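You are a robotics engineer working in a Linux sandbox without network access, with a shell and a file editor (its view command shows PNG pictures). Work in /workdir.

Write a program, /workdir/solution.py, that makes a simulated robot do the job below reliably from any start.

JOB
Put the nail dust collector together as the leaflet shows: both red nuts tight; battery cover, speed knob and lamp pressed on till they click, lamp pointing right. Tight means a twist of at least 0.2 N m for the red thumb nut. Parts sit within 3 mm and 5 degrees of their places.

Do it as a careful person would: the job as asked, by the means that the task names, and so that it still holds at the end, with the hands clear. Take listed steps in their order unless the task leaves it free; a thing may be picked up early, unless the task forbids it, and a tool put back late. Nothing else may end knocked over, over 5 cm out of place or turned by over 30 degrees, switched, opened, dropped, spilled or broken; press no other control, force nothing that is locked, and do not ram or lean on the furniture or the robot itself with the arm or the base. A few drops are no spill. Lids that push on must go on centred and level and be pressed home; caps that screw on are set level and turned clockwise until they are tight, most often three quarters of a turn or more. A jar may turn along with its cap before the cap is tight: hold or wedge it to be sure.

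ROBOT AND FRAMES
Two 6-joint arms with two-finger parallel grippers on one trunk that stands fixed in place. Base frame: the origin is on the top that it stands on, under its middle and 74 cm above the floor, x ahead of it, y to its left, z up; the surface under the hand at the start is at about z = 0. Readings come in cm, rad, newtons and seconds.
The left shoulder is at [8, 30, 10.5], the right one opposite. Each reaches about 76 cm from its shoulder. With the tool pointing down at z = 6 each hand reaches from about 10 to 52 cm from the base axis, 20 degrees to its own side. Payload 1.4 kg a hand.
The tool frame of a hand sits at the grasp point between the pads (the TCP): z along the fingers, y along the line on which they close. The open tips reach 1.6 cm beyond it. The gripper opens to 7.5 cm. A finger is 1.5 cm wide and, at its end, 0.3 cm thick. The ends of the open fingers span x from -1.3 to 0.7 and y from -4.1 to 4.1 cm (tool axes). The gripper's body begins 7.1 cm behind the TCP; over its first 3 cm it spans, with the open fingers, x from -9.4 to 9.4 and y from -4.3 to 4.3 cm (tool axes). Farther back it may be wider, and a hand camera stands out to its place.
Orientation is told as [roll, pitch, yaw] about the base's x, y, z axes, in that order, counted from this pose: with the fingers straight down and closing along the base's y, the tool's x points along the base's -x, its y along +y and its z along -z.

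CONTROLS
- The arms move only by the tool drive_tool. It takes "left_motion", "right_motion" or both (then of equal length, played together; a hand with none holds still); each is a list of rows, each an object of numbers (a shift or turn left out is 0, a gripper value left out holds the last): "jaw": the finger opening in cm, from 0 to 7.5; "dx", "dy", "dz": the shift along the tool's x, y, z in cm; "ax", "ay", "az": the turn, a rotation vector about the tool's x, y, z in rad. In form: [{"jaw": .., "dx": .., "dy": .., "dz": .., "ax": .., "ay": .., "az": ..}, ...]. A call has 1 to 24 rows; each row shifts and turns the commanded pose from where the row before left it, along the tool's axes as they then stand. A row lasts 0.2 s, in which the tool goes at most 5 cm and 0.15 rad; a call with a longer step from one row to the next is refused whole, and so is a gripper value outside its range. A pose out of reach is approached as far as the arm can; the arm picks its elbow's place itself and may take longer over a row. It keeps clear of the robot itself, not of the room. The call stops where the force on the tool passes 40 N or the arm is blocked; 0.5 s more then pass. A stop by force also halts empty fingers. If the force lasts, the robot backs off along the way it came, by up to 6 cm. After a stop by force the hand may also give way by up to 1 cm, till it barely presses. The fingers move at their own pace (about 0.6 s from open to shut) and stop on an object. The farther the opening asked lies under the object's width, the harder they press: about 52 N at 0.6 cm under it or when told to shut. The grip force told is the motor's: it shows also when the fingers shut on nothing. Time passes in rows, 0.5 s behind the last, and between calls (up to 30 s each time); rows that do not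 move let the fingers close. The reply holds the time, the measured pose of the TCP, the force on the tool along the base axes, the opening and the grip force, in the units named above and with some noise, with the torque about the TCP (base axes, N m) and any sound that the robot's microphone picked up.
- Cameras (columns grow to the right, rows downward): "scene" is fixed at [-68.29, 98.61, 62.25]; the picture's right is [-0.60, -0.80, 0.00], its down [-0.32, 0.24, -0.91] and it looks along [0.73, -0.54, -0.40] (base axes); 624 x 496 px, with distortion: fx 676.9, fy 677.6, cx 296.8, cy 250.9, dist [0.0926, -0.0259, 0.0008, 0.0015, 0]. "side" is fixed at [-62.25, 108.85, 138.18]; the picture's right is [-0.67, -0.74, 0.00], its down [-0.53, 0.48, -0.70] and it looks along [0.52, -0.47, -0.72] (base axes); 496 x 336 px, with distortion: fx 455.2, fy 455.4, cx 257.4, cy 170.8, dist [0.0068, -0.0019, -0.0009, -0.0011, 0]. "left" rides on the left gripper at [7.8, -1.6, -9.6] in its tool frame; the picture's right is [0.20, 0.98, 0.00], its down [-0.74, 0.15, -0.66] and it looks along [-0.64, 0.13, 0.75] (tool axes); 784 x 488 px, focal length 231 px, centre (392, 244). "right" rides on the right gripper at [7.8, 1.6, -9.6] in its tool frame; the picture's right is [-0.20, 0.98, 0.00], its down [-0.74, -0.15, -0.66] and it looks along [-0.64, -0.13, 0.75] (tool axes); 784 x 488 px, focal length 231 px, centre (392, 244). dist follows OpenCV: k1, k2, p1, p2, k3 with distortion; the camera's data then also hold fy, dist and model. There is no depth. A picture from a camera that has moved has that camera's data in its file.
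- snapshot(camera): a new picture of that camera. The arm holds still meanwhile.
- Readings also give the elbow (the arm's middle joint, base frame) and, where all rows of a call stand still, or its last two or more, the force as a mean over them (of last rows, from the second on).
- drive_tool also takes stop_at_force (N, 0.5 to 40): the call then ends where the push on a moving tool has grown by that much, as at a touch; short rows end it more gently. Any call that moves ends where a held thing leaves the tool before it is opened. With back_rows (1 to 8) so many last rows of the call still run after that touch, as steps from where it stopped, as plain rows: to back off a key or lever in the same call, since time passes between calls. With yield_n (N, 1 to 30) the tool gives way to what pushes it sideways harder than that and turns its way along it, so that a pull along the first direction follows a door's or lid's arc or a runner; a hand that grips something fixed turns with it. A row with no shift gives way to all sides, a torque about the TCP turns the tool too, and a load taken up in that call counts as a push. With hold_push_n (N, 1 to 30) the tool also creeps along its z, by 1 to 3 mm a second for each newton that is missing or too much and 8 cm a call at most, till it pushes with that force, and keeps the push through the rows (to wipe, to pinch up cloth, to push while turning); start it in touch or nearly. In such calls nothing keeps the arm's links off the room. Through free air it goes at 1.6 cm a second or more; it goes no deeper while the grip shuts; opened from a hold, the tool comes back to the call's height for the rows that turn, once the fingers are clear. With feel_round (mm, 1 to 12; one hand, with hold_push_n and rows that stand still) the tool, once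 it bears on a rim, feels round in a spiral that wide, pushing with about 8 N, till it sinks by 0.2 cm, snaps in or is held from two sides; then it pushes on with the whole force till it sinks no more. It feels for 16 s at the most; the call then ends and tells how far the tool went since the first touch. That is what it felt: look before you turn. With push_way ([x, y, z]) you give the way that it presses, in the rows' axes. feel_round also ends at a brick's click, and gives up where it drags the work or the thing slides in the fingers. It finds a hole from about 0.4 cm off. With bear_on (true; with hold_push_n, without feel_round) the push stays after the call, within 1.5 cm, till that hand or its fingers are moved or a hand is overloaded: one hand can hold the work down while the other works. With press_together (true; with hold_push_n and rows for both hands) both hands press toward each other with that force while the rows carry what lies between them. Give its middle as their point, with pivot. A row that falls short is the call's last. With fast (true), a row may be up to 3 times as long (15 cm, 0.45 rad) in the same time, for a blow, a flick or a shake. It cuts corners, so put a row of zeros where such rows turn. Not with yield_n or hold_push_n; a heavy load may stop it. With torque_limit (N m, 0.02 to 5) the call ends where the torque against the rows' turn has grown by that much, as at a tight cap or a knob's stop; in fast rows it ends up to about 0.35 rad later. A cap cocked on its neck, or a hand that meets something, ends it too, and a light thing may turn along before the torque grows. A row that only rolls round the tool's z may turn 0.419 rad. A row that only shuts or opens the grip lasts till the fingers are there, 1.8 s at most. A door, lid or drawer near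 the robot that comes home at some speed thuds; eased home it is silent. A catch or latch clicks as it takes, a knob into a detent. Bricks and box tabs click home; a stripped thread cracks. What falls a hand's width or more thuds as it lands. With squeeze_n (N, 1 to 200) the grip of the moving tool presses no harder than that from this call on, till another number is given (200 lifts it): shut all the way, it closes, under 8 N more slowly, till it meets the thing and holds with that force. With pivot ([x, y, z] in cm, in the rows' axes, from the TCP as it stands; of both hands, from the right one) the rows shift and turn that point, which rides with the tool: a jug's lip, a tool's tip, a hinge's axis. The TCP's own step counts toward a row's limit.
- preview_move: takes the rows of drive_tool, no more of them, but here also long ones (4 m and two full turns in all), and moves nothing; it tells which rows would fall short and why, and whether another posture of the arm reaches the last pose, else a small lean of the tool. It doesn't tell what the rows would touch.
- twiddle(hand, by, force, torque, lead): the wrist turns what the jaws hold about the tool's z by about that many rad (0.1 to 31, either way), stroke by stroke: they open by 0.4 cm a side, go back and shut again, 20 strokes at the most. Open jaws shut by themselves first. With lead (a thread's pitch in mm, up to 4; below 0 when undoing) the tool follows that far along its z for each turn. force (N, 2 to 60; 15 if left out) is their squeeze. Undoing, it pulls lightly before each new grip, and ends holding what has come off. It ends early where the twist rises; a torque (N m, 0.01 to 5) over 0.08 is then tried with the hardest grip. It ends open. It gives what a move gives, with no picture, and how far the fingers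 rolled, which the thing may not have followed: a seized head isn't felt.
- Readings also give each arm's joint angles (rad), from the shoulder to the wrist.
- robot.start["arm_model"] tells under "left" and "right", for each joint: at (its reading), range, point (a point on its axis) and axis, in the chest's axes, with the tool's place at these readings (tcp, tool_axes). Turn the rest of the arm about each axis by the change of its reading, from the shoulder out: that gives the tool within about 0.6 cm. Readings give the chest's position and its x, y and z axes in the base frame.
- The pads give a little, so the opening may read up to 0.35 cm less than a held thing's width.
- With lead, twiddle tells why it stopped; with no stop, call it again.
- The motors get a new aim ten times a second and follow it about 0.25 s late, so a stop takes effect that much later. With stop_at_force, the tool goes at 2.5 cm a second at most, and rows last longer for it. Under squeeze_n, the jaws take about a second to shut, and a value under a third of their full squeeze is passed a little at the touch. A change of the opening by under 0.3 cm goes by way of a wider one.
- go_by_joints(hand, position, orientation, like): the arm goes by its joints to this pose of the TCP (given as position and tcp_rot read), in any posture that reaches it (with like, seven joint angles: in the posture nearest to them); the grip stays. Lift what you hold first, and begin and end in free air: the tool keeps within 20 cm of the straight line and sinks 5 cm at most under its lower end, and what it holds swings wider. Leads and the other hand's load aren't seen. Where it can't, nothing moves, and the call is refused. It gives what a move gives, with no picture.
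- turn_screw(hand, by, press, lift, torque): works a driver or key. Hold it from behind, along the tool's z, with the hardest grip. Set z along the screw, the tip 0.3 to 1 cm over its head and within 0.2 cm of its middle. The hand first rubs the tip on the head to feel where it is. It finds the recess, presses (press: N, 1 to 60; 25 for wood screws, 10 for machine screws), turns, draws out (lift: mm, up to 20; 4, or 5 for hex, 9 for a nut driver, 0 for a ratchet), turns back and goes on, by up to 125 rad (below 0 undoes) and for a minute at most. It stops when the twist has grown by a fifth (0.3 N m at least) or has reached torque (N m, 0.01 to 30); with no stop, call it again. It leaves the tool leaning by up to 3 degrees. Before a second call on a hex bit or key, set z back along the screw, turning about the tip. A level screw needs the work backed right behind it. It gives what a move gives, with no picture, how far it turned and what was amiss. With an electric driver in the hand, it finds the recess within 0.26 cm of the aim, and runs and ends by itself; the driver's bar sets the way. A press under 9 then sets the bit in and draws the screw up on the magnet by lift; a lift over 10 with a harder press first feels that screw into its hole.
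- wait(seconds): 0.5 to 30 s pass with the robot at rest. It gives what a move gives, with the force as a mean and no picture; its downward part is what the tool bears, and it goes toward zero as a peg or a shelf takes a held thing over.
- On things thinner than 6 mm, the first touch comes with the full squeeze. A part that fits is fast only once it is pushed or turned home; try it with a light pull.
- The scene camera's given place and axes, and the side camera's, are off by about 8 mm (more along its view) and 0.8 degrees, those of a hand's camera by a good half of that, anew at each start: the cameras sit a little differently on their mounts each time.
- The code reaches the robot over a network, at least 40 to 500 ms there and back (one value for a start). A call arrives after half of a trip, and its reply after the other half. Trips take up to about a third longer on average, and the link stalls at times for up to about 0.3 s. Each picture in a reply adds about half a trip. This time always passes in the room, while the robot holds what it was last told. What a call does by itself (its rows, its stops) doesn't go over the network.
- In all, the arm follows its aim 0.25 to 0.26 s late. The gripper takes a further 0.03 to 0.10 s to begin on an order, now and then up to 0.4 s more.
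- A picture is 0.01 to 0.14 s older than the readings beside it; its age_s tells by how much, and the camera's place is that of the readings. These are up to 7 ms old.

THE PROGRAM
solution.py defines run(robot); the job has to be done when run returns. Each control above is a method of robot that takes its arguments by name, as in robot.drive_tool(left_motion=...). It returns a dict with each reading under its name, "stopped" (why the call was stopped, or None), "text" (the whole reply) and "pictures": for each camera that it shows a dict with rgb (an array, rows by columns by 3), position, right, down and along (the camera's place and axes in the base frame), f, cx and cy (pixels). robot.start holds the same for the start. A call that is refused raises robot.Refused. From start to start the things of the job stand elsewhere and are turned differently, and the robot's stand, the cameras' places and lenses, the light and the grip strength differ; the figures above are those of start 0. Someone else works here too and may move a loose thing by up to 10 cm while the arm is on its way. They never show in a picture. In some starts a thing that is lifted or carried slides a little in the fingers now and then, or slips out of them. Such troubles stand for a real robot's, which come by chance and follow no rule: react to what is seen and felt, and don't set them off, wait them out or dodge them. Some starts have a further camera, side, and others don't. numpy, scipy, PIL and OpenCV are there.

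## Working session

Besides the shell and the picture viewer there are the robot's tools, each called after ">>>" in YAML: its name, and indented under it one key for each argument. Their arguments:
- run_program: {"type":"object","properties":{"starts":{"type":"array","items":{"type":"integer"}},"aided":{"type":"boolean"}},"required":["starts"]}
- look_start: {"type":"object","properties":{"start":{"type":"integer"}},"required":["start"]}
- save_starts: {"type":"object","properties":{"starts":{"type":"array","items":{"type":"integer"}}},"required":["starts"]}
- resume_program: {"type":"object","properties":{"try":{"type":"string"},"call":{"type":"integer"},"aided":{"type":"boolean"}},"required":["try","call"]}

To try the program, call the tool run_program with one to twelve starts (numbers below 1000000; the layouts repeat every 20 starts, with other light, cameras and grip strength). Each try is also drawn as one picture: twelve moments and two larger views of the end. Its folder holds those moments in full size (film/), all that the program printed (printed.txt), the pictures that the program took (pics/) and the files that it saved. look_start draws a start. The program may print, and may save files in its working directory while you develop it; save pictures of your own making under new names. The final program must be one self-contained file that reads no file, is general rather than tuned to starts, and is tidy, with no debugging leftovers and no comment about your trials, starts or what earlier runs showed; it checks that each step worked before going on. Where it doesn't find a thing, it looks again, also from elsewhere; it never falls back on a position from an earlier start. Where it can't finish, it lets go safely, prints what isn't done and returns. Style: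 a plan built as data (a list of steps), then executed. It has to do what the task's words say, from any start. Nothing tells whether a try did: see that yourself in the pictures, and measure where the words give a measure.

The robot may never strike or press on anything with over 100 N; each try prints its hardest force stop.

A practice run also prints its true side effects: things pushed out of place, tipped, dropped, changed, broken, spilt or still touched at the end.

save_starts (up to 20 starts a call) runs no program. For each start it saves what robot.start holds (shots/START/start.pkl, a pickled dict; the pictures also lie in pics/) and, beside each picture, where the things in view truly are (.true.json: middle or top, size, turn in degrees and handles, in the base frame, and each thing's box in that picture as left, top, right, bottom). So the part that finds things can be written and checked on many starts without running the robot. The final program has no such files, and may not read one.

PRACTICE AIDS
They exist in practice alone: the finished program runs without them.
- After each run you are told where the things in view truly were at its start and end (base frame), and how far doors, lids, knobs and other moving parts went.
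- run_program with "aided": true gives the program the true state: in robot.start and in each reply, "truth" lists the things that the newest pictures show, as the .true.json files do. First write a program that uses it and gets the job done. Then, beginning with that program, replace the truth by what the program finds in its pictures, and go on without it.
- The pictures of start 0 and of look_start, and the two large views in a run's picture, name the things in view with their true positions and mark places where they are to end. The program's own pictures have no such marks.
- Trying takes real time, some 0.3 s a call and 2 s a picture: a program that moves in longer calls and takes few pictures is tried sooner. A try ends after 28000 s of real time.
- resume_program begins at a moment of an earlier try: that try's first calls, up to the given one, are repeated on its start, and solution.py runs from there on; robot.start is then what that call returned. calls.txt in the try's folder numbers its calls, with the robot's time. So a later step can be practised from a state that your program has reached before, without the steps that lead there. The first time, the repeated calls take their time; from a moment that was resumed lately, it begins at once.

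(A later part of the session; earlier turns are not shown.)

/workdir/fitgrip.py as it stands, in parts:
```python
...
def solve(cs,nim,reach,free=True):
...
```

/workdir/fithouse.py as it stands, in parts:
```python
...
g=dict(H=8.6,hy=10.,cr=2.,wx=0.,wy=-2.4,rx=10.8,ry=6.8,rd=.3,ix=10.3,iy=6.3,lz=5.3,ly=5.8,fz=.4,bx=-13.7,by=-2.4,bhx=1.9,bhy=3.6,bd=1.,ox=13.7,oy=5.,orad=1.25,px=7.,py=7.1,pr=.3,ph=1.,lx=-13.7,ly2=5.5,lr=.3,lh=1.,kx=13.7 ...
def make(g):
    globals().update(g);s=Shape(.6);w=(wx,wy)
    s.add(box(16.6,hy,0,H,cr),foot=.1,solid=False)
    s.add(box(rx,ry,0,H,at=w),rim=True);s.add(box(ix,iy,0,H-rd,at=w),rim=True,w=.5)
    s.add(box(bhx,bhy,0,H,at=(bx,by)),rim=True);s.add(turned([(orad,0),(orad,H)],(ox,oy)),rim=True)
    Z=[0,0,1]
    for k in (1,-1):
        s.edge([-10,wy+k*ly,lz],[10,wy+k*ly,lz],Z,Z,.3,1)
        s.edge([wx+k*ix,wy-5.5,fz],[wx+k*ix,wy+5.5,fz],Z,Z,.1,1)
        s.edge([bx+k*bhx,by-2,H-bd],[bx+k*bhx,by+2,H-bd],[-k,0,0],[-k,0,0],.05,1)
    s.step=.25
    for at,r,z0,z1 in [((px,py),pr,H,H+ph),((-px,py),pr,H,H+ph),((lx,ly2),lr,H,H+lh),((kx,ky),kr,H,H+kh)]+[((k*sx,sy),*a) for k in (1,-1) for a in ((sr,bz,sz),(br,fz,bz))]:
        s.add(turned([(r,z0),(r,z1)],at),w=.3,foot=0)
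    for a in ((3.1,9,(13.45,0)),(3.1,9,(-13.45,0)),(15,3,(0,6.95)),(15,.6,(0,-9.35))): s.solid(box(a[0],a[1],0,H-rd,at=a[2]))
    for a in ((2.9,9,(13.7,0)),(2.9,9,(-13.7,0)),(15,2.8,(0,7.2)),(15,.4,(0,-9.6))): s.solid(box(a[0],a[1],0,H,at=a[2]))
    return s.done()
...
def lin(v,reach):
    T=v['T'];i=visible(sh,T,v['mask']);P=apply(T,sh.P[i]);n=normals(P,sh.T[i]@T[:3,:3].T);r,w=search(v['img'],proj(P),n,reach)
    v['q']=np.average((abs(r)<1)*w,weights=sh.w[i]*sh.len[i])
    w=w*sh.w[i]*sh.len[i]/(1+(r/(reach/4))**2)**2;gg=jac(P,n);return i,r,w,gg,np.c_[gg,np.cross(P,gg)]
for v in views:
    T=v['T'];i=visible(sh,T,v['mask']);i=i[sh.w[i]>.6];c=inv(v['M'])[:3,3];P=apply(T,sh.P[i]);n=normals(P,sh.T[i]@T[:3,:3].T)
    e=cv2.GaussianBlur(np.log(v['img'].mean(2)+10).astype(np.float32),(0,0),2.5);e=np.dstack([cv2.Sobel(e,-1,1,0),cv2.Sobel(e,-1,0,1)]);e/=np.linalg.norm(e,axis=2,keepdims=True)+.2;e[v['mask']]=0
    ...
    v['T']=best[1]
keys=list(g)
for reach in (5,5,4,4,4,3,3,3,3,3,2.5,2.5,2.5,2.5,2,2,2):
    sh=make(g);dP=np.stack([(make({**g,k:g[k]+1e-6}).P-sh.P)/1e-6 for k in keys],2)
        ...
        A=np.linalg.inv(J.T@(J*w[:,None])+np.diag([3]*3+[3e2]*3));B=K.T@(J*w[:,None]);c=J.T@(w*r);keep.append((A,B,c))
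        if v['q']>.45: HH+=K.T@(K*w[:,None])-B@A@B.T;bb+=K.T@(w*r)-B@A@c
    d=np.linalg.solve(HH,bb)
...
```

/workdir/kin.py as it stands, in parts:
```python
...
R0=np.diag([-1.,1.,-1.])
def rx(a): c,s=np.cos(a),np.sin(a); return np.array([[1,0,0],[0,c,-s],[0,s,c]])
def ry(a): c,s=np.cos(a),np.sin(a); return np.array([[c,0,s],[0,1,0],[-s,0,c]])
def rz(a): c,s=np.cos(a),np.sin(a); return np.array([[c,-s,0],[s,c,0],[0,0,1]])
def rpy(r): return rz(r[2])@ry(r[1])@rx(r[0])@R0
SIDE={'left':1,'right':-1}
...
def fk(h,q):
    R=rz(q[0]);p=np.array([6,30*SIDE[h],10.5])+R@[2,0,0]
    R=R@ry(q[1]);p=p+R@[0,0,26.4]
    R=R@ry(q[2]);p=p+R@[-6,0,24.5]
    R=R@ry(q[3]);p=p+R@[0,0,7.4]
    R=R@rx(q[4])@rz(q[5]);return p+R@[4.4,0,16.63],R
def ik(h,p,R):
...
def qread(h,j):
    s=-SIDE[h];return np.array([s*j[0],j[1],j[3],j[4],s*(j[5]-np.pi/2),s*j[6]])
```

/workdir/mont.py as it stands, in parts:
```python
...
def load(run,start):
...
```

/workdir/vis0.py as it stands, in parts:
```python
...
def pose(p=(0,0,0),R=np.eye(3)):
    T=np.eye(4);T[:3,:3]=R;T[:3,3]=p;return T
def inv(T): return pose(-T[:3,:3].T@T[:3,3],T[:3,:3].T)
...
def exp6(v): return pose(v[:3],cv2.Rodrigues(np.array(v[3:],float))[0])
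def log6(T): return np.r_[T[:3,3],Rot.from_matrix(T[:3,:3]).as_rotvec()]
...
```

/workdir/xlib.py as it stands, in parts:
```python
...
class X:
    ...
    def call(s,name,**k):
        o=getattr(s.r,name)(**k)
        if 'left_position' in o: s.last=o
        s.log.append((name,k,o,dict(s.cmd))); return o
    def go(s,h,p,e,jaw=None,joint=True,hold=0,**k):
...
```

View /workdir/v/a.png

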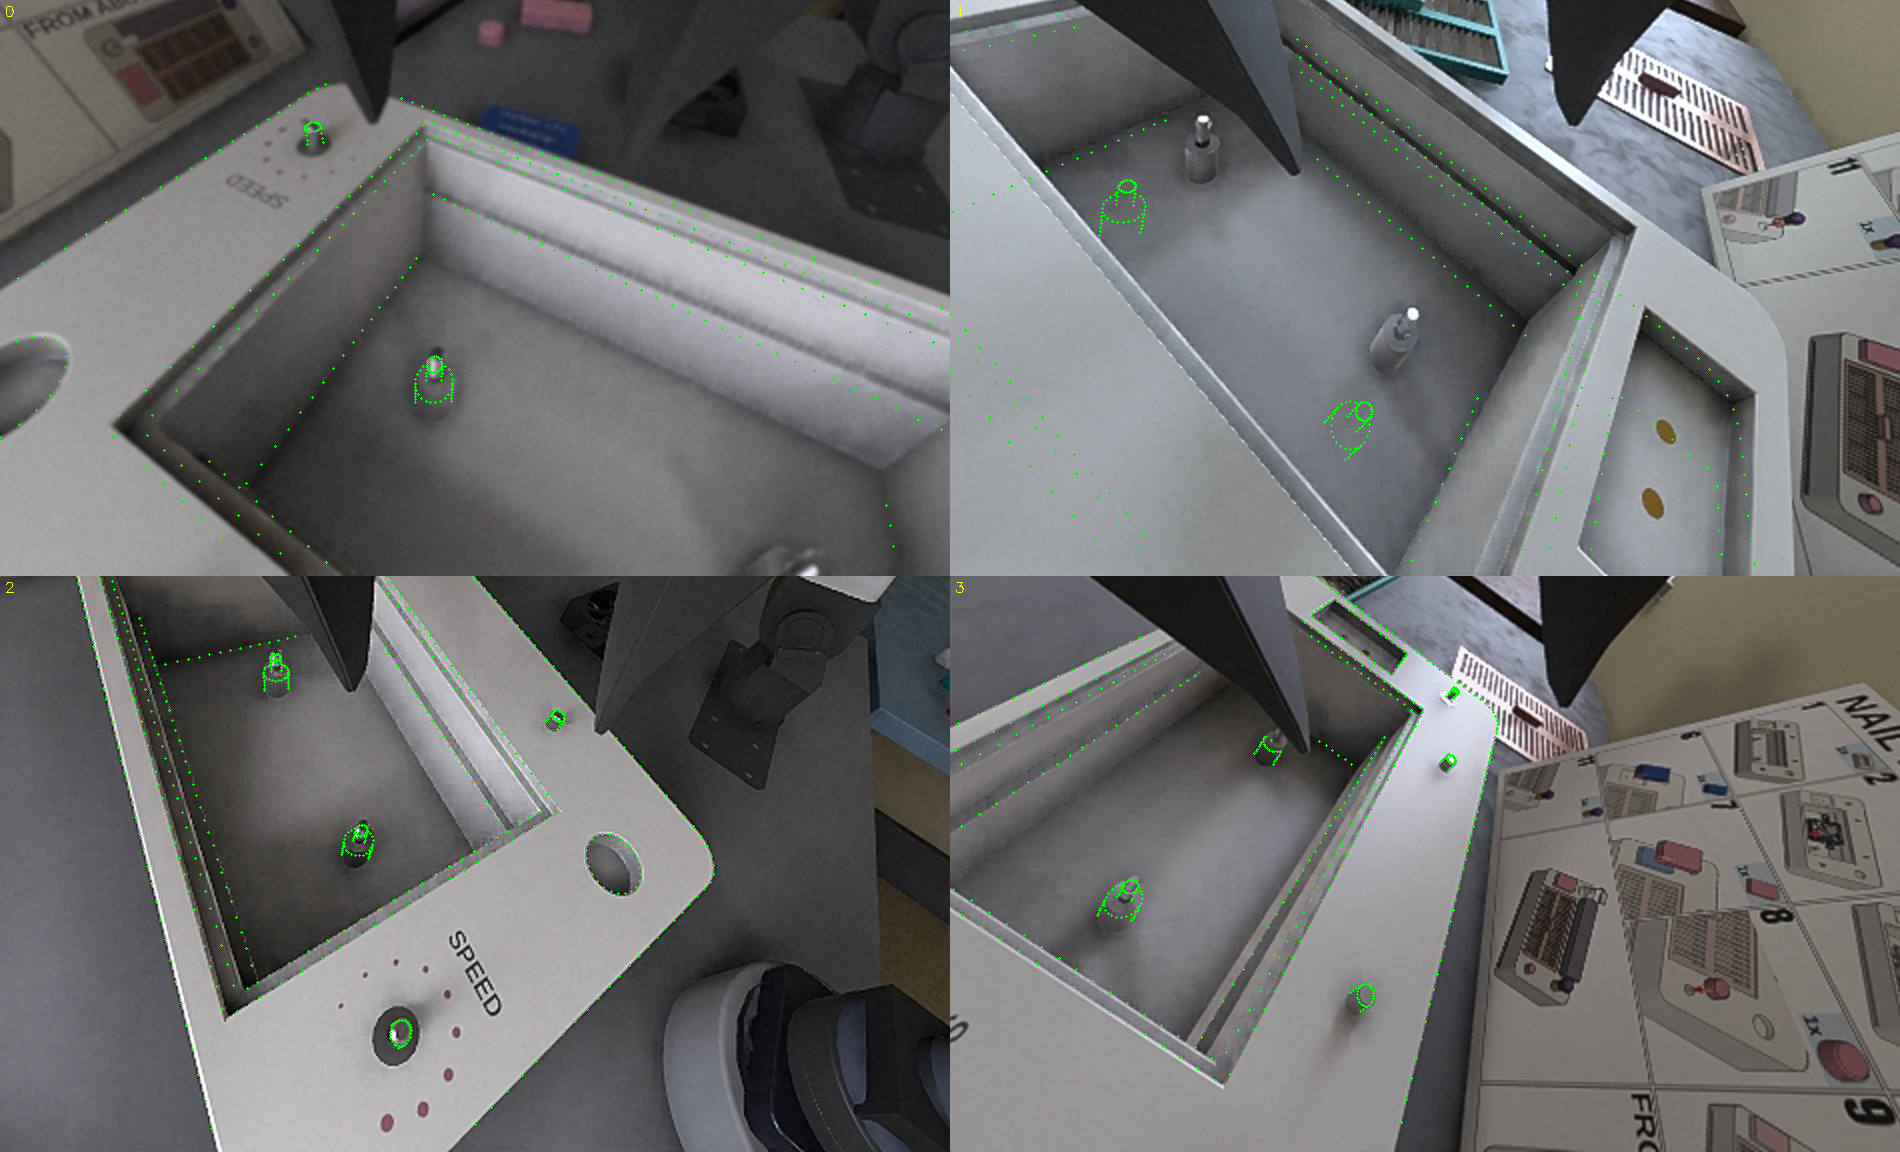

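```bash
cd /workdir; cat > errm.py <<'E'
from vis0 import *
import pickle
np.set_printoptions(precision=2,suppress=True,linewidth=170,floatmode='fixed',sign=' ')
V=pickle.load(open('views.pkl','rb'))
for st in (9,18,11):
  for h in ('right','left'):
    print(st,h);n=0
    for v in V:
        if v['st']==st and v['h']==h and v['q']>.78 and n<9:
            n+=1
            T=v['TH']@inv(v['T'])@inv(v['M']);Tt=v['Tt'];q=ik(h,Tt[:3,3],Tt[:3,:3]);qt=ik(h,T[:3,3],T[:3,:3])
            print(q,'dp',T[:3,3]-Tt[:3,3],'rot(tool)',np.degrees(log6(inv(Tt)@T)[3:]).round(1),'dq',np.degrees(qt-q).round(1))
E
python3 errm.py
```

```text
9 right
[ 0.65 -0.04  1.64  1.20 -0.45  0.09] dp [ 0.01 -1.01 -1.07] rot(tool) [ 0.80  4.10  6.40] dq [-2.10  2.50 -0.20  3.30 -0.20  2.10]
[ 0.84 -0.08  1.56  1.38 -0.09  0.99] dp [ 0.29 -1.08 -1.19] rot(tool) [ 4.10  2.20  4.70] dq [-2.30  1.70  0.70  2.50 -0.20  2.00]
[ 0.28  0.08  1.80  1.28 -0.48  0.97] dp [ 0.45 -0.20 -0.45] rot(tool) [ 3.00  1.90  6.40] dq [-0.90  3.50 -2.10  3.10  0.10  3.50]
[ 0.72 -0.19  2.00  1.03 -0.34  1.55] dp [ 0.68 -1.14 -1.35] rot(tool) [ 4.30 -0.20  6.00] dq [-2.90  2.80 -0.20  3.00 -0.50  1.40]
[ 0.89 -0.19  1.77  0.83  0.01 -0.09] dp [-0.12 -1.02 -2.11] rot(tool) [-0.20  4.90  3.80] dq [-1.70  1.50  1.20  2.10 -0.90  2.50]
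[ 0.76  0.50  1.14  1.13 -0.41  0.04] dp [-0.18 -1.20 -1.15] rot(tool) [ 0.70  4.60  6.00] dq [-1.30  2.70 -2.00  4.90  0.00  2.60]
9 left
[-0.24 -0.02  1.74  1.41  0.31 -0.81] dp [ 0.03 -0.05 -0.69] rot(tool) [-0.40 -0.80 -4.50] dq [-0.10 -0.80  2.20 -1.70 -0.90 -4.70]
[-0.47 -0.38  1.85  1.12  0.12 -0.72] dp [ 0.02  0.12 -0.72] rot(tool) [-0.70 -0.60 -4.80] dq [ 0.40 -1.10  2.60 -1.40 -0.70 -4.50]
[-0.96  0.20  1.39  1.34 -0.18 -1.81] dp [ 0.30  0.28 -0.46] rot(tool) [-0.50 -1.00 -4.70] dq [ 0.10 -0.40  1.60 -0.40 -0.90 -4.80]
[-1.12  0.20  1.48  1.30 -0.47 -1.85] dp [ 0.22  0.17 -0.48] rot(tool) [-0.70 -0.80 -4.50] dq [ 0.00 -0.10  1.30 -0.20 -0.60 -5.00]
[-0.68  0.36  1.06  1.43  0.17 -0.36] dp [-0.24  0.24 -0.60] rot(tool) [-0.90 -0.40 -4.60] dq [ 0.10 -1.90  4.10 -2.20 -1.00 -4.40]
[-0.96  0.19  1.43  1.40  0.28  0.18] dp [-0.12  0.31 -0.55] rot(tool) [-1.40  0.10 -4.90] dq [ 0.10 -0.90  2.30 -1.50 -1.30 -4.80]
[-1.20  0.09  1.63  1.16 -0.46 -0.19] dp [-0.13  0.31 -0.63] rot(tool) [-1.10  0.10 -4.80] dq [ 0.10 -0.70  2.10 -1.00 -1.00 -4.80]
[-0.97  0.27  1.37  1.43 -0.44 -0.40] dp [-0.20  0.11 -0.61] rot(tool) [-0.80 -0.20 -4.60] dq [-0.00 -0.90  2.50 -1.40 -0.80 -4.70]
[-0.86  0.13  1.61  0.93 -0.02 -0.35] dp [-0.22  0.22 -0.52] rot(tool) [-1.30 -0.10 -4.40] dq [-0.10 -0.60  1.80 -0.80 -1.20 -4.50]
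18 right
[ 0.47 -0.23  1.79  1.07 -0.22  0.53] dp [ 0.15 -0.97 -2.03] rot(tool) [ 4.80  2.90 -1.00] dq [-0.00  2.90  0.40  1.80  2.80 -2.10]
[ 0.85 -0.22  1.78  1.10  0.03  0.06] dp [ 0.70 -1.59 -1.73] rot(tool) [ 3.20  5.20 -2.30] dq [-1.30  2.60  0.70  1.90  2.50 -3.20]
[ 0.78 -0.12  1.69  1.07  0.01 -1.26] dp [ 0.42 -1.13 -1.81] rot(tool) [-4.30  4.10 -2.50] dq [-0.50  2.60  0.50  2.10  2.50 -2.80]
[ 0.86 -0.45  2.07  0.87 -0.11 -1.77] dp [ 0.79 -1.23 -2.37] rot(tool) [-6.00  1.60 -1.60] dq [-1.60  2.80  1.10  1.70  2.00 -3.50]
[ 0.28  0.09  1.80  1.28 -0.48  0.97] dp [-0.05 -0.44 -1.05] rot(tool) [ 5.50 -0.10  0.40] dq [ 0.80  3.80 -2.50  3.30  3.20 -0.90]
18 left
[-0.31  0.03  1.67  1.44  0.44  0.09] dp [ 0.33  0.18 -0.39] rot(tool) [ 0.60  2.30 -0.30] dq [ 0.60  2.80 -1.50  1.70  0.30  1.50]
[-0.27  0.03  1.74  1.41  0.48 -0.45] dp [ 0.21  0.04 -0.44] rot(tool) [-0.40  2.40 -0.20] dq [ 0.40  2.60 -1.00  1.30  0.60  1.40]
[-0.47 -0.37  1.84  1.13  0.13 -0.71] dp [ 0.07  0.32 -1.35] rot(tool) [-1.50  2.40  0.60] dq [ 1.00  1.60  1.20  0.20  0.80  1.90]
[-0.58  0.31  1.37  1.31  0.41 -1.24] dp [ 0.26  0.58 -0.78] rot(tool) [-2.60  1.10 -0.50] dq [ 1.00  2.50 -1.70  2.70  0.30  1.80]
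[-0.96  0.19  1.43  1.41  0.28  0.18] dp [ 0.66  0.87 -0.74] rot(tool) [ 0.60  3.10 -0.20] dq [ 1.70  2.20 -0.60  2.20  0.10  2.50]
[-0.65 -0.33  1.98  1.05  0.38  0.47] dp [ 0.28  0.53 -1.06] rot(tool) [ 1.60  2.50  0.10] dq [ 1.50  2.50 -0.10  1.40  0.80  2.80]
[-1.01 -0.33  1.95  0.97 -0.12  1.11] dp [ 0.56  0.59 -1.40] rot(tool) [ 3.30  1.10  1.70] dq [ 2.20  1.80  0.70  0.80  1.50  3.20]
[-1.03  0.37  1.06  1.44 -0.32  0.25] dp [ 0.50  0.86 -1.09] rot(tool) [ 1.30  3.00  2.10] dq [ 1.40  1.30  0.70  1.10  0.80  2.50]
[-0.98  0.29  1.35  1.44 -0.44 -0.40] dp [ 0.32  0.86 -0.79] rot(tool) [-0.50  2.80  2.40] dq [ 1.40  1.30  0.50  0.70  0.60  2.60]
11 right
[ 0.40  0.01  1.50  1.26 -0.18  0.07] dp [ 0.12 -0.44 -0.78] rot(tool) [ 2.10  1.60 -3.20] dq [ 0.80  0.90  0.30  0.30  2.30 -2.70]
[ 0.50 -0.11  1.57  1.27  0.08 -0.36] dp [ 0.24 -0.35 -0.46] rot(tool) [ 1.00  2.20 -3.60] dq [ 0.70  1.10  0.10  0.50  2.10 -2.70]
[ 0.35 -0.09  1.80  1.03 -0.09 -0.51] dp [ 0.14 -0.21 -0.54] rot(tool) [ 0.70  2.30 -3.50] dq [ 1.00  1.20 -0.10  0.50  2.10 -2.60]
[ 0.42  0.09  1.45  1.17 -0.26 -0.81] dp [ 0.21 -0.28 -0.70] rot(tool) [ 0.10  2.60 -3.00] dq [ 0.70  0.90  0.10  0.50  2.30 -2.70]
[ 0.73  0.32  1.27  1.14 -0.14 -1.39] dp [ 0.28 -0.31 -0.65] rot(tool) [-1.60  2.20 -3.20] dq [ 0.30  1.10 -0.20  1.00  2.00 -3.20]
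[ 0.78 -0.11  1.66  1.09  0.01 -1.26] dp [ 0.42 -0.24 -0.59] rot(tool) [-1.10  2.20 -3.60] dq [ 0.30  1.00  0.40  0.30  2.00 -3.30]
[ 0.82 -0.22  1.89  1.17  0.21 -1.28] dp [ 0.56 -0.21 -0.26] rot(tool) [-1.00  2.20 -3.80] dq [ 0.10  1.30  0.00  0.30  1.90 -3.40]
[ 0.62 -0.16  1.81  0.86 -0.03 -1.38] dp [ 0.20  0.01 -0.64] rot(tool) [-1.40  1.90 -3.70] dq [ 0.90  1.10  0.20  0.40  2.20 -3.00]
[ 0.72 -0.09  1.88  1.03 -0.03 -1.69] dp [ 0.31 -0.05 -0.47] rot(tool) [-1.90  1.70 -3.70] dq [ 0.60  1.30 -0.10  0.40  2.10 -3.20]
11 left
[-0.74  0.20  1.35  0.96  0.22 -0.09] dp [ 0.27  0.93 -1.68] rot(tool) [-0.80  3.90 -0.20] dq [ 1.00  2.10 -0.40  2.60  0.00  1.60]
[-0.85  0.13  1.61  0.93 -0.01 -0.33] dp [ 0.25  1.06 -1.36] rot(tool) [-1.50  4.00  0.70] dq [ 1.30  2.50 -0.90  2.70  0.30  1.90]
[-0.77  0.01  1.67  0.79  0.27 -0.57] dp [ 0.24  0.79 -1.79] rot(tool) [-2.40  3.40 -0.10] dq [ 1.10  2.40 -0.40  2.60  0.40  2.00]
[-0.94 -0.37  2.12  0.42  0.07 -0.33] dp [ 0.66  0.97 -2.21] rot(tool) [-1.80  4.10  0.40] dq [ 2.20  2.20  0.60  1.80  1.30  2.10]
[-0.49 -0.38  2.19  0.48  0.12 -0.75] dp [ 0.14  0.22 -1.92] rot(tool) [-2.50  2.80  0.50] dq [ 0.50  3.00  0.10  0.70  0.30  1.30]
[-0.69 -0.37  2.22  0.39  0.35 -0.85] dp [ 0.52  0.65 -2.01] rot(tool) [-3.10  2.40 -0.60] dq [ 1.70  3.00 -0.00  1.60  1.00  2.00]
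[-0.90 -0.28  2.06  0.76 -0.39 -1.01] dp [ 0.36  0.88 -1.67] rot(tool) [-3.10  2.00  2.20] dq [ 1.90  2.30  0.40  0.60  1.00  2.40]
[-0.87  0.09  1.63  1.12 -0.13 -1.72] dp [ 0.36  1.04 -1.43] rot(tool) [-3.90 -0.80  1.00] dq [ 1.50  2.20 -0.40  1.90  0.10  2.00]
[-0.96  0.20  1.39  1.33 -0.18 -1.81] dp [ 0.46  1.08 -1.39] rot(tool) [-3.80 -1.10  1.00] dq [ 1.60  2.00 -0.10  1.90  0.00  1.90]
```

```bash
cd /workdir; cat > errlib.py <<'E'
from vis0 import *
from scipy.optimize import least_squares
def fkg(h,q,dl=np.zeros(5)):
    R=rz(q[0]);p=np.array([6,30*SIDE[h],10.5]);J=[(p,R[:,2])];p=p+R@[2+dl[0],dl[4],0];J.append((p,R[:,1]))
    R=R@ry(q[1]);p=p+R@[0,0,26.4+dl[1]];J.append((p,R[:,1]))
    R=R@ry(q[2]);p=p+R@[-6,0,24.5+dl[2]];J.append((p,R[:,1]))
    R=R@ry(q[3]);p=p+R@[0,0,7.4+dl[3]];J.append((p,R[:,0]))
    R=R@rx(q[4])@rz(q[5]);J.append((p,R[:,2]));return pose(p+R@[4.4,0,16.63],R),J
def grav(h,q):
    T,J=fkg(h,q);ms=[(1,1.4,(J[1][0]+J[2][0])/2),(2,1.0,(J[2][0]+J[3][0])/2),(3,.47,(J[3][0]+J[4][0])/2),(4,.4,J[4][0]+3*T[:3,2]),(5,.6,J[4][0]+8*T[:3,2])]
    return np.array([sum(np.cross(c-p,[0,0,-9.8*m])@a/100 for l,m,c in ms if l>=j) for j,(p,a) in enumerate(J)])
E
cat > errm.py <<'E'
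from errlib import *
import pickle,sys
np.set_printoptions(precision=2,suppress=True,linewidth=190,floatmode='fixed',sign=' ')
V=pickle.load(open('views.pkl','rb'))
def pred(v,x):
    q=v['qq'];d=x[:6]+np.r_[0,x[12:16],0]*v['g']+x[16:22]*v['dir']+x[27:33]*(q-[0,0,1.6,1.1,0,0])
    return exp6(np.r_[x[6:9],np.radians(x[9:12])])@fkg(v['h'],q+np.radians(d),x[22:27])[0]@exp6(np.r_[x[33:36],np.radians(x[36:39])])
def sig(base=.15,comp=1,dr=1e-4,dl=1e-4,gain=1e-4,tool=.1): return np.array([3]*6+[base,base,3*base]+[base]*2+[.3]+[comp*.3,comp*.3,comp,comp]+[dr]*6+[dl]*5+[gain]*6+[tool]*3+[3*tool]*3)
cfg={'comp':sig()} if len(sys.argv)<2 else {'off':sig(comp=1e-4),'comp':sig(),'dir':sig(dr=.3),'dl':sig(dl=.3),'gain':sig(gain=1),'all':sig(dr=.3,dl=.3,gain=1)}
for st in (9,18,11):
  for h in ('right','left'):
    A=[v for v in V if v['st']==st and v['h']==h]
    for v in A:
        v['qq']=ik(h,v['Tt'][:3,3],v['Tt'][:3,:3]);v['g']=grav(h,v['qq']);v['dir']=np.clip((qread(h,v['read'][h+'_joint angles'])-qread(h,v['prev'][h+'_joint angles']))/.02,-1,1)
    G=[v for v in A if v['q']>.72]
    def res(x): return np.array([log6(inv(pred(v,x))@v['TH']@inv(v['T'])@inv(v['M']))*[1,1,1,57.3,57.3,57.3] for v in G])
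    for name,s in cfg.items():
        o=least_squares(lambda z:np.r_[(res(z*s)/[.1,.1,.1,.3,.3,.3]).ravel(),z],s*0,loss='soft_l1',f_scale=2,max_nfev=12);x=o.x*s
        print(st,h[0],len(G),name.ljust(4),'res',1.48*np.median(abs(res(x)),0),*{'off':[x[:6]],'comp':[x[:6],x[6:12],x[12:16]],'dir':[x[16:22]],'dl':[x[22:27]],'gain':[x[27:33]],'all':[x[33:],x[12:16]]}[name])
        if name=='comp':
            for v in A: v['Tinit']=inv(pred(v,x)@v['M'])@v['TH']
pickle.dump(V,open('views2.pkl','wb'))
E
python3 errm.py; python3 - <<'E'
s=open('fithouse.py').read()
a=s.index("for v in views:\n    T=v['T'];i=visible");b=s.index("keys=list(g)")
s=s[:a]+'''for v,o in zip(views,pickle.load(open('views2.pkl','rb'))):
    best=None
    for T0,sched in ((o['Tinit'],(10,8,6,5,4,3)),(o['T'],(3,3))):
        v['T']=T0
        for reach in sched:
            i,r,w,gg,J=lin(v,reach);v['T']=exp6(np.linalg.solve(J.T@(J*w[:,None])+np.diag([30]*3+[3e3]*3),J.T@(w*r)))@v['T']
        if best is None or v['q']>best[0]: best=(v['q'],v['T'])
    v['T']=best[1]
'''+s[b:]
s=s.replace("def make(g):","g.update({'H': 8.159, 'hy': 10.084, 'cr': 1.759, 'wx': -0.005, 'wy': -2.483, 'rx': 10.683, 'ry': 6.75, 'rd': 0.306, 'ix': 10.24, 'iy': 6.352, 'lz': 4.918, 'ly': 5.767, 'fz': 0.395, 'bx': -13.648, 'by': -2.484, 'bhx': 1.883, 'bhy': 3.535, 'bd': 1.0, 'ox': 13.625, 'oy': 4.954, 'orad': 1.253, 'px': 6.93, 'py': 7.087, 'pr': 0.336, 'ph': 0.906, 'lx': -13.623, 'ly2': 5.522, 'lr': 0.268, 'lh': 1.065, 'kx': 13.656, 'ky': -5.44, 'kr': 0.295, 'kh': 0.984, 'sx': 5.929, 'sy': -2.476, 'sr': 0.277, 'sz': 3.9, 'br': 0.708, 'bz': 2.238})\ndef make(g):")
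s=s.replace("v['q']>.45","v['q']>.7").replace("(5,5,4,4,4,3,3,3,3,3,2.5,2.5,2.5,2.5,2,2,2)","(4,4,4,4,3,3,3,3,3,2.5,2.5,2.5,2.5,2,2,2)")
open('fithouse.py','w').write(s)
E
python3 fithouse.py; python3 errm.py all
```

```text
9 r 6 comp res [ 0.11  0.23  0.10  0.20  0.13  0.15] [-1.35  1.03 -1.16  3.85  0.00  3.70] [ 0.55 -0.18 -0.62  0.00 -0.01  0.75] [-0.03  0.22  0.38  0.44]
9 l 25 comp res [ 0.09  0.08  0.05  0.21  0.18  0.23] [ 0.36 -0.51  1.12  0.19 -0.59 -4.41] [ 0.00 -0.01 -0.63  0.02 -0.14 -0.00] [ 0.03 -0.15  0.32  1.06]
18 r 5 comp res [ 0.12  0.08  0.08  0.17  0.28  0.15] [-0.86  1.70 -1.41  2.98  2.87 -1.74] [ 0.39  0.07 -0.29 -0.09 -0.01  1.05] [-0.11  0.42  0.28 -0.56]
18 l 14 comp res [ 0.08  0.05  0.10  0.16  0.16  0.30] [ 1.62  0.67 -0.49  2.69  0.76  1.55] [ 0.42 -0.04 -0.71  0.17 -0.11 -0.99] [-0.01  0.05  0.31  0.48]
11 r 27 comp res [ 0.13  0.07  0.04  0.11  0.11  0.19] [-0.01 -0.05  0.93  1.04  1.91 -2.78] [ 0.27  0.12 -0.52 -0.16 -0.15  0.77] [ 0.01 -0.09  0.42  0.57]
11 l 17 comp res [ 0.13  0.09  0.08  0.21  0.16  0.15] [ 1.54  0.54  0.80  2.86  0.09  0.90] [ 0.43 -0.07 -0.63  0.22 -0.14 -1.12] [-0.02 -0.06  0.41 -0.14]
{'H': 8.137, 'hy': 10.08, 'cr': 1.743, 'wx': -0.002, 'wy': -2.484, 'rx': 10.689, 'ry': 6.75, 'rd': 0.326, 'ix': 10.241, 'iy': 6.349, 'lz': 4.888, 'ly': 5.766, 'fz': 0.416, 'bx': -13.649, 'by': -2.482, 'bhx': 1.884, 'bhy': 3.538, 'bd': 1.0, 'ox': 13.636, 'oy': 4.945, 'orad': 1.263, 'px': 6.92, 'py': 7.113, 'pr': 0.387, 'ph': 0.821, 'lx': -13.654, 'ly2': 5.548, 'lr': 0.289, 'lh': 1.001, 'kx': 13.657, 'ky': -5.442, 'kr': 0.293, 'kh': 0.992, 'sx': 5.931, 'sy': -2.473, 'sr': 0.274, 'sz': 4.082, 'br': 0.698, 'bz': 2.607}
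[0.3  0.52 0.65 0.69 0.71 0.74 0.75 0.77 0.78 0.79 0.8  0.81 0.81 0.82 0.82 0.83 0.83 0.84 0.84 0.85 0.86 0.86 0.87 0.87 0.88 0.89 0.9 ]
9 r 27 off  res [ 0.08  0.08  0.05  0.23  0.19  0.17] [-0.66  0.12  1.22  3.47 -0.34  4.61]
9 r 27 comp res [ 0.07  0.07  0.05  0.15  0.15  0.19] [-0.68 -0.06  1.16  3.34 -0.42  4.62] [ 1.41 -0.39 -0.79 -0.16 -0.72  0.88] [ 0.04  0.03  0.45  0.87]
9 r 27 dir  res [ 0.04  0.04  0.06  0.12  0.17  0.13] [-0.11 -0.07 -0.04 -0.03  0.03  0.03]
9 r 27 dl   res [ 0.07  0.08  0.06  0.18  0.14  0.23] [ 0.19 -0.19 -0.21 -0.15 -0.09]
9 r 27 gain res [ 0.05  0.08  0.05  0.10  0.13  0.18] [ 0.04  0.12 -0.48  0.11 -0.24  0.04]
9 r 27 all  res [ 0.04  0.05  0.04  0.12  0.18  0.13] [ 0.02  0.06 -0.04  0.04  0.09 -0.00] [ 0.03  0.11  0.64  0.29]
9 l 28 off  res [ 0.09  0.07  0.07  0.27  0.20  0.22] [ 0.28 -0.22  0.20  0.19 -0.64 -4.35]
9 l 28 comp res [ 0.08  0.08  0.05  0.24  0.16  0.19] [ 0.37 -0.62  1.42 -0.09 -0.59 -4.39] [-0.02 -0.03 -0.52 -0.02 -0.16  0.04] [ 0.04 -0.14  0.36  1.12]
9 l 28 dir  res [ 0.04  0.04  0.06  0.20  0.18  0.11] [-0.15 -0.04 -0.04 -0.03 -0.03 -0.02]
9 l 28 dl   res [ 0.06  0.08  0.05  0.21  0.16  0.19] [ 0.08 -0.20 -0.18  0.13 -0.09]
9 l 28 gain res [ 0.06  0.08  0.05  0.22  0.15  0.19] [-0.25 -0.10 -0.61 -0.39 -0.68 -0.02]
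9 l 28 all  res [ 0.04  0.07  0.05  0.20  0.17  0.11] [-0.02  0.05 -0.03 -0.27 -0.05 -0.07] [-0.01 -0.02  0.54  0.17]
18 r 22 off  res [ 0.13  0.14  0.14  0.39  0.33  0.28] [-0.96  1.19  1.81  2.36  2.83 -2.14]
18 r 22 comp res [ 0.06  0.07  0.07  0.22  0.16  0.28] [-1.19  0.23  0.10  3.37  2.61 -1.41] [ 0.73  0.00 -0.66 -0.43 -0.45  1.73] [ 0.02  0.26  0.35  0.13]
18 r 22 dir  res [ 0.07  0.05  0.07  0.22  0.18  0.20] [-0.09 -0.01 -0.01  0.04  0.02 -0.07]
18 r 22 dl   res [ 0.06  0.04  0.06  0.21  0.15  0.29] [ 0.44 -0.15 -0.15 -0.13 -0.03]
18 r 22 gain res [ 0.06  0.05  0.06  0.19  0.17  0.23] [ 0.32 -0.03 -0.39  0.15  0.13 -0.01]
18 r 22 all  res [ 0.06  0.04  0.05  0.18  0.17  0.19] [ 0.03  0.07  0.01 -0.04  0.01 -0.06] [ 0.03  0.31  0.56  0.15]
18 l 35 off  res [ 0.08  0.08  0.05  0.24  0.18  0.16] [ 1.60  0.03  0.44  2.66  0.88  1.31]
18 l 35 comp res [ 0.08  0.07  0.05  0.15  0.15  0.15] [ 1.82 -0.21  0.74  2.48  0.88  1.27] [ 0.61 -0.03 -0.74  0.22 -0.39 -1.45] [ 0.05 -0.00  0.37  0.94]
18 l 35 dir  res [ 0.08  0.05  0.05  0.17  0.14  0.10] [-0.12 -0.04 -0.03 -0.01  0.02 -0.02]
18 l 35 dl   res [ 0.06  0.07  0.05  0.16  0.13  0.16] [ 0.11 -0.24 -0.17 -0.05 -0.03]
18 l 35 gain res [ 0.07  0.06  0.05  0.15  0.14  0.13] [-0.39 -0.00 -0.55  0.02 -0.40  0.01]
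18 l 35 all  res [ 0.06  0.05  0.05  0.14  0.14  0.11] [ 0.03  0.02 -0.06  0.00 -0.06  0.00] [ 0.02  0.12  0.56  0.22]
11 r 35 off  res [ 0.09  0.08  0.05  0.14  0.17  0.20] [-0.13 -0.06  0.29  1.47  1.81 -2.79]
11 r 35 comp res [ 0.10  0.06  0.05  0.09  0.14  0.17] [-0.23 -0.34  1.00  1.19  1.82 -2.77] [ 0.32  0.14 -0.60 -0.16 -0.30  0.97] [ 0.04 -0.08  0.40  0.58]
11 r 35 dir  res [ 0.05  0.06  0.05  0.07  0.11  0.08] [-0.15 -0.06 -0.06 -0.04 -0.08 -0.03]
11 r 35 dl   res [ 0.07  0.05  0.03  0.09  0.15  0.17] [-0.02 -0.31 -0.11 -0.06  0.10]
11 r 35 gain res [ 0.07  0.05  0.04  0.09  0.15  0.17] [-0.31  0.03 -0.55 -0.22 -0.64  0.02]
11 r 35 all  res [ 0.04  0.04  0.04  0.10  0.12  0.09] [ 0.03 -0.02 -0.10  0.01  0.04 -0.01] [ 0.01  0.02  0.44  0.08]
11 l 34 off  res [ 0.09  0.06  0.07  0.17  0.13  0.11] [ 1.55 -0.13  0.84  3.19  0.19  0.57]
11 l 34 comp res [ 0.09  0.05  0.07  0.12  0.11  0.14] [ 1.72 -0.28  1.15  3.19  0.22  0.58] [ 0.66 -0.03 -0.94  0.31 -0.34 -1.62] [ 0.02 -0.07  0.38  0.60]
11 l 34 dir  res [ 0.04  0.04  0.06  0.11  0.12  0.11] [-0.13 -0.04  0.01 -0.04 -0.06 -0.01]
11 l 34 dl   res [ 0.08  0.06  0.06  0.09  0.11  0.13] [ 0.17 -0.24 -0.22 -0.01  0.03]
11 l 34 gain res [ 0.08  0.06  0.06  0.12  0.14  0.13] [-0.58 -0.09 -0.58  0.01 -0.53  0.04]
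11 l 34 all  res [ 0.05  0.05  0.05  0.10  0.13  0.12] [ 0.01 -0.02 -0.07 -0.03  0.01  0.02] [-0.04  0.02  0.43  0.16]
```

```bash
cd /workdir; cat > errm2.py <<'E'
from errlib import *
import pickle,sys
np.set_printoptions(precision=2,suppress=True,linewidth=190,floatmode='fixed',sign=' ')
V=pickle.load(open('views2.pkl','rb'))
E=np.degrees([v['qq']-ik(v['h'],*v['cmd'][v['h']]) for v in V]);D=np.array([v['dir'] for v in V])
for j in range(6):
    for s in (1,-1): e=E[D[:,j]==s,j];print(j,s,np.percentile(e,[5,25,50,75,95]),end='  ')
    print()
G=[v for v in V if v['q']>.74]
arms=[(s,h) for s in (9,18,11) for h in ('right','left')]
for v in G: v['k']=arms.index((v['st'],v['h']));v['obs']=pose([0,0,8.6-8.137])@v['TH']@inv(v['T'])@inv(v['M'])
S=np.r_[[.3,.3,1,1],[.3]*6,[.2]*5,np.tile(np.r_[[3]*6,2,2,2,.1,.1,[.05]*3,[.3]*3],6)]
def pred(h,q,g,dr,k,X):
    x=X[15+17*k:][:17];d=x[:6]+np.r_[0,X[:4],0]*g+X[4:10]*dr;B=pose([6,30*SIDE[h],10.5])
    return B@exp6(np.r_[x[6:9],np.radians(x[9:11]),0])@inv(B)@fkg(h,q+np.radians(d),X[10:15])[0]@exp6(np.r_[x[11:14],np.radians(x[14:17])])
def res(X,GG): return np.array([log6(inv(pred(v['h'],v['qq'],v['g'],v['dir'],v['k'],X))@v['obs'])*[1,1,1,57.3,57.3,57.3]/[.06,.06,.06,.15,.15,.15] for v in GG]).ravel()
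for dl in (.2,1e-5):
  S[10:15]=dl;X=S*0
  for it in range(5):
    r=res(X,G);J=np.zeros((len(r),len(X)))
    for i in range(len(X)):
        m=np.array([i<15 or v['k']==(i-15)//17 for v in G]);Y=X.copy();Y[i]+=1e-4;mm=np.repeat(m,6);J[mm,i]=(res(Y,[v for v,a in zip(G,m) if a])-r[mm])/1e-4
    w=1/(1+(r/2.5)**2) if it else r*0+1
    X-=np.linalg.solve(J.T@(J*w[:,None])+np.diag(S**-2.),J.T@(w*r)+X/S**2)
  print('res',1.48*np.median(abs(res(X,G).reshape(-1,6)),0),X[:4].round(3),X[4:10],X[10:15])
  for k,(s,h) in enumerate(arms):
    q=ik(h,np.array([39.7,29.7*SIDE[h],12]),R0);print(s,h[0],X[15+17*k:][:17],(pred(h,q,grav(h,q),0,k,X)-fkg(h,q)[0])[:3,3])
print(grav(h,q))
pickle.dump(X,open('calX.pkl','wb'))
E
python3 errm2.py
```

```text
0 1 [-0.44 -0.29 -0.19 -0.11  0.06]  0 -1 [-0.09  0.00  0.10  0.20  0.37]  
1 1 [-0.63 -0.45 -0.26 -0.14  0.11]  1 -1 [-0.04  0.23  0.32  0.42  0.66]  
2 1 [-0.66 -0.43 -0.20 -0.09  0.19]  2 -1 [-0.26  0.15  0.37  0.57  0.92]  
3 1 [-0.60 -0.45 -0.32 -0.12  0.09]  3 -1 [-0.12  0.06  0.19  0.32  0.75]  
4 1 [-0.67 -0.44 -0.34 -0.21 -0.04]  4 -1 [-0.07  0.11  0.22  0.32  0.60]  
5 1 [-0.64 -0.41 -0.30 -0.15  0.03]  5 -1 [-0.06  0.08  0.23  0.35  0.58]  
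res [ 0.78  0.72  0.72  0.79  0.80  0.70] [ 0.06  0.02  0.41  1.00] [-0.13 -0.02  0.00 -0.01 -0.01 -0.01] [ 0.26 -0.26 -0.25 -0.14  0.02]
9 r [ 0.26 -0.32  0.93  3.57 -0.42  4.79  1.81 -0.28 -0.22 -0.32 -0.61 -0.00  0.05 -0.09  0.03  0.09 -0.08] [-0.15  0.41  0.06]
9 l [ 0.39 -0.53  0.16  0.16 -0.60 -4.26 -0.12 -0.03 -0.06 -0.02 -0.18 -0.02  0.05 -0.03 -0.24 -0.08 -0.18] [-0.35  0.11 -0.02]
18 r [ 0.47 -0.26  1.31  3.92  2.58 -1.35  1.72  0.46 -0.11 -0.38 -0.50  0.01  0.05 -0.07  0.02 -0.03 -0.16] [-0.53 -0.06  0.00]
18 l [ 0.32 -0.25  0.31  2.75  0.89  1.25  1.32 -0.25 -0.17  0.22 -0.43  0.03  0.02 -0.05 -0.02 -0.03 -0.03] [-0.10 -0.20  0.05]
11 r [ 0.76 -0.47  0.52  1.21  1.86 -2.81  0.81  0.29  0.09 -0.09 -0.35  0.01 -0.02 -0.07  0.01  0.03  0.01] [-0.03 -0.03  0.20]
11 l [ 0.03 -0.57  0.73  3.24  0.30  0.47  1.58 -0.33 -0.23  0.29 -0.48  0.01 -0.01 -0.05 -0.05  0.04  0.03] [-0.20 -0.34  0.10]
res [ 0.85  0.77  1.00  0.84  0.82  0.70] [ 0.04  0.01  0.37  0.94] [-0.13 -0.04 -0.03 -0.03 -0.01 -0.02] [-0.00 -0.00 -0.00 -0.00  0.00]
9 r [ 0.26 -0.19  1.08  3.48 -0.41  4.80  1.77 -0.32 -0.25 -0.33 -0.61  0.01  0.05 -0.08  0.03  0.08 -0.09] [-0.12  0.36  0.03]
9 l [ 0.34 -0.36  0.10  0.20 -0.61 -4.31 -0.13  0.07 -0.15  0.00 -0.18  0.00  0.05 -0.00 -0.23 -0.07 -0.17] [-0.26  0.16 -0.06]
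18 r [ 0.46 -0.19  1.66  3.65  2.55 -1.39  1.68  0.46 -0.08 -0.40 -0.51  0.02  0.04 -0.07  0.03 -0.02 -0.13] [-0.51 -0.10 -0.01]
18 l [ 0.30 -0.11  0.17  2.92  0.91  1.23  1.32 -0.19 -0.32  0.25 -0.44  0.04  0.02 -0.03 -0.02 -0.04 -0.03] [-0.02 -0.16  0.03]
11 r [ 0.79 -0.35  0.36  1.43  1.85 -2.77  0.79  0.27 -0.10 -0.10 -0.36  0.02 -0.01 -0.07  0.01  0.04  0.00] [ 0.03 -0.04  0.17]
11 l [ 0.01 -0.41  0.36  3.62  0.26  0.44  1.55 -0.25 -0.49  0.29 -0.46  0.02 -0.01 -0.06 -0.05  0.05  0.04] [-0.15 -0.30  0.05]
[ 0.00  8.25  4.86  0.00  0.00  0.00]
```

```bash
cd /workdir; cat > x1.py <<'E'
def run(robot):
    np.set_printoptions(precision=2,suppress=True,linewidth=190,floatmode='fixed',sign=' ')
    x=X(robot);rng=np.random.default_rng(2);h='left'
    def send(Q,**k):
        pa,A=x.cmd[h];rows=[]
        for q in Q:
            pb,B=fk(h,q);rows.append(dict(zip(('dx','dy','dz','ax','ay','az'),map(float,[*(A.T@(pb-pa)),*Rot.from_matrix(A.T@B).as_rotvec()]))));pa,A=pb,B
        x.cmd[h]=(pa,A);o=x.call('drive_tool',left_motion=rows,**k);return ik(h,*x.pose(h))
    out={}
    for trial in range(5):
      p=np.array([rng.uniform(25,40),rng.uniform(20,40),rng.uniform(6,10)]);R=rpy([0,0,rng.uniform(-1,1)]);qt=ik(h,p,R)
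      for mode in ('naive','dither','ff'):
        x.go(h,p+rng.uniform(-3,3,3)*[1,1,.3],R@rz(.2)@rx(.05));x.go(h,p+[0,0,1.5],R);x.go(h,p,R);qc=qt.copy();q=ik(h,*x.pose(h));E=[]
        last=np.sign(qt-q)
        for it in range(7):
            E.append(np.linalg.norm((x.pose(h)[0]-p)[:2])*10);e=qt-q
            if mode=='naive': qc=qc+e;q=send([qc])
            if mode=='dither':
                if it: qc=qc+e
                q=send([qc+np.radians(a)*np.array([.6,1,-1,1,1,1]) for a in (.7,-.6,.5,-.4,.3,-.2,0)])
            if mode=='ff':
                m=abs(e)>np.radians(.04);rev=m&(np.sign(e)!=last);qc=qc+m*e+rev*np.sign(e)*np.radians([.2,.35,.35,.35,.35,.35]);last=np.where(m,np.sign(e),last);q=send([qc])
        print('RES',mode.ljust(7),np.array(E),np.degrees(qt-q))
    qc=ik(h,*x.cmd[h]);q0=ik(h,*x.pose(h))
    for a in list(np.arange(.1,1.01,.1))+list(np.arange(.9,-.51,-.1)):
        q=send([qc+np.radians(a)]);print('STEP %5.2f'%a,np.degrees(q-q0),x.last['left_force'])
    print(' '*2500)
E
cat kin.py xlib.py x1.py > solution.py
```

```text
(no output)
```

>>> run_program:
  starts: [10]

```text
start 10: the program ran to its end; ended at 212 s after 175 calls; force stops 0; side effects: none; picture: runs/005_start10/film.png
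truly, at the start (base frame, cm): dust collector housing middle [26.4, -17.9, 4.8], turned -76.0 degrees; fan unit middle [22.1, -44.1, 2.0], turned 178.0 degrees; pleated filter middle [31.1, 12.6, 1.3], turned -168.0 degrees; metal grille middle [57.5, 13.1, 0.9], turned 165.0 degrees; battery pack middle [21.6, -67.6, 1.2], turned 177.0 degrees; dust brush middle [52.3, -65.6, 3.4], turned -10.0 degrees; wrist rest middle [57.0, -55.0, 1.7], turned -17.0 degrees; red thumb nut middle [31.4, -55.0, 0.8], turned 51.0 degrees; red thumb nut middle [47.9, -25.7, 0.8], turned -137.0 degrees; battery cover middle [39.5, -59.5, 0.9], turned -62.0 degrees; speed knob middle [7.4, -47.6, 0.9], turned -156.0 degrees; clip-on lamp middle [24.4, -58.2, 4.9], turned 88.0 degrees
truly, at the end (base frame, cm): dust collector housing middle [26.4, -17.9, 4.8], turned -76.0 degrees; fan unit middle [22.1, -44.1, 2.0], turned 178.0 degrees; pleated filter middle [31.1, 12.6, 1.3], turned -168.0 degrees; metal grille middle [57.5, 13.1, 0.9], turned 165.0 degrees; battery pack middle [21.6, -67.6, 1.2], turned 177.0 degrees; dust brush middle [52.3, -65.6, 3.4], turned -10.0 degrees; wrist rest middle [57.0, -55.0, 1.7], turned -17.0 degrees; red thumb nut middle [31.4, -55.0, 0.8], turned 51.0 degrees; red thumb nut middle [47.9, -25.7, 0.8], turned -137.0 degrees; battery cover middle [39.5, -59.5, 0.9], turned -62.0 degrees; speed knob middle [7.4, -47.6, 0.9], turned -156.0 degrees; clip-on lamp middle [24.4, -58.2, 4.9], turned 88.0 degrees; folded purple t-shirt middle [26.6, 72.3, 0.9], turned -91.0 degrees
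```

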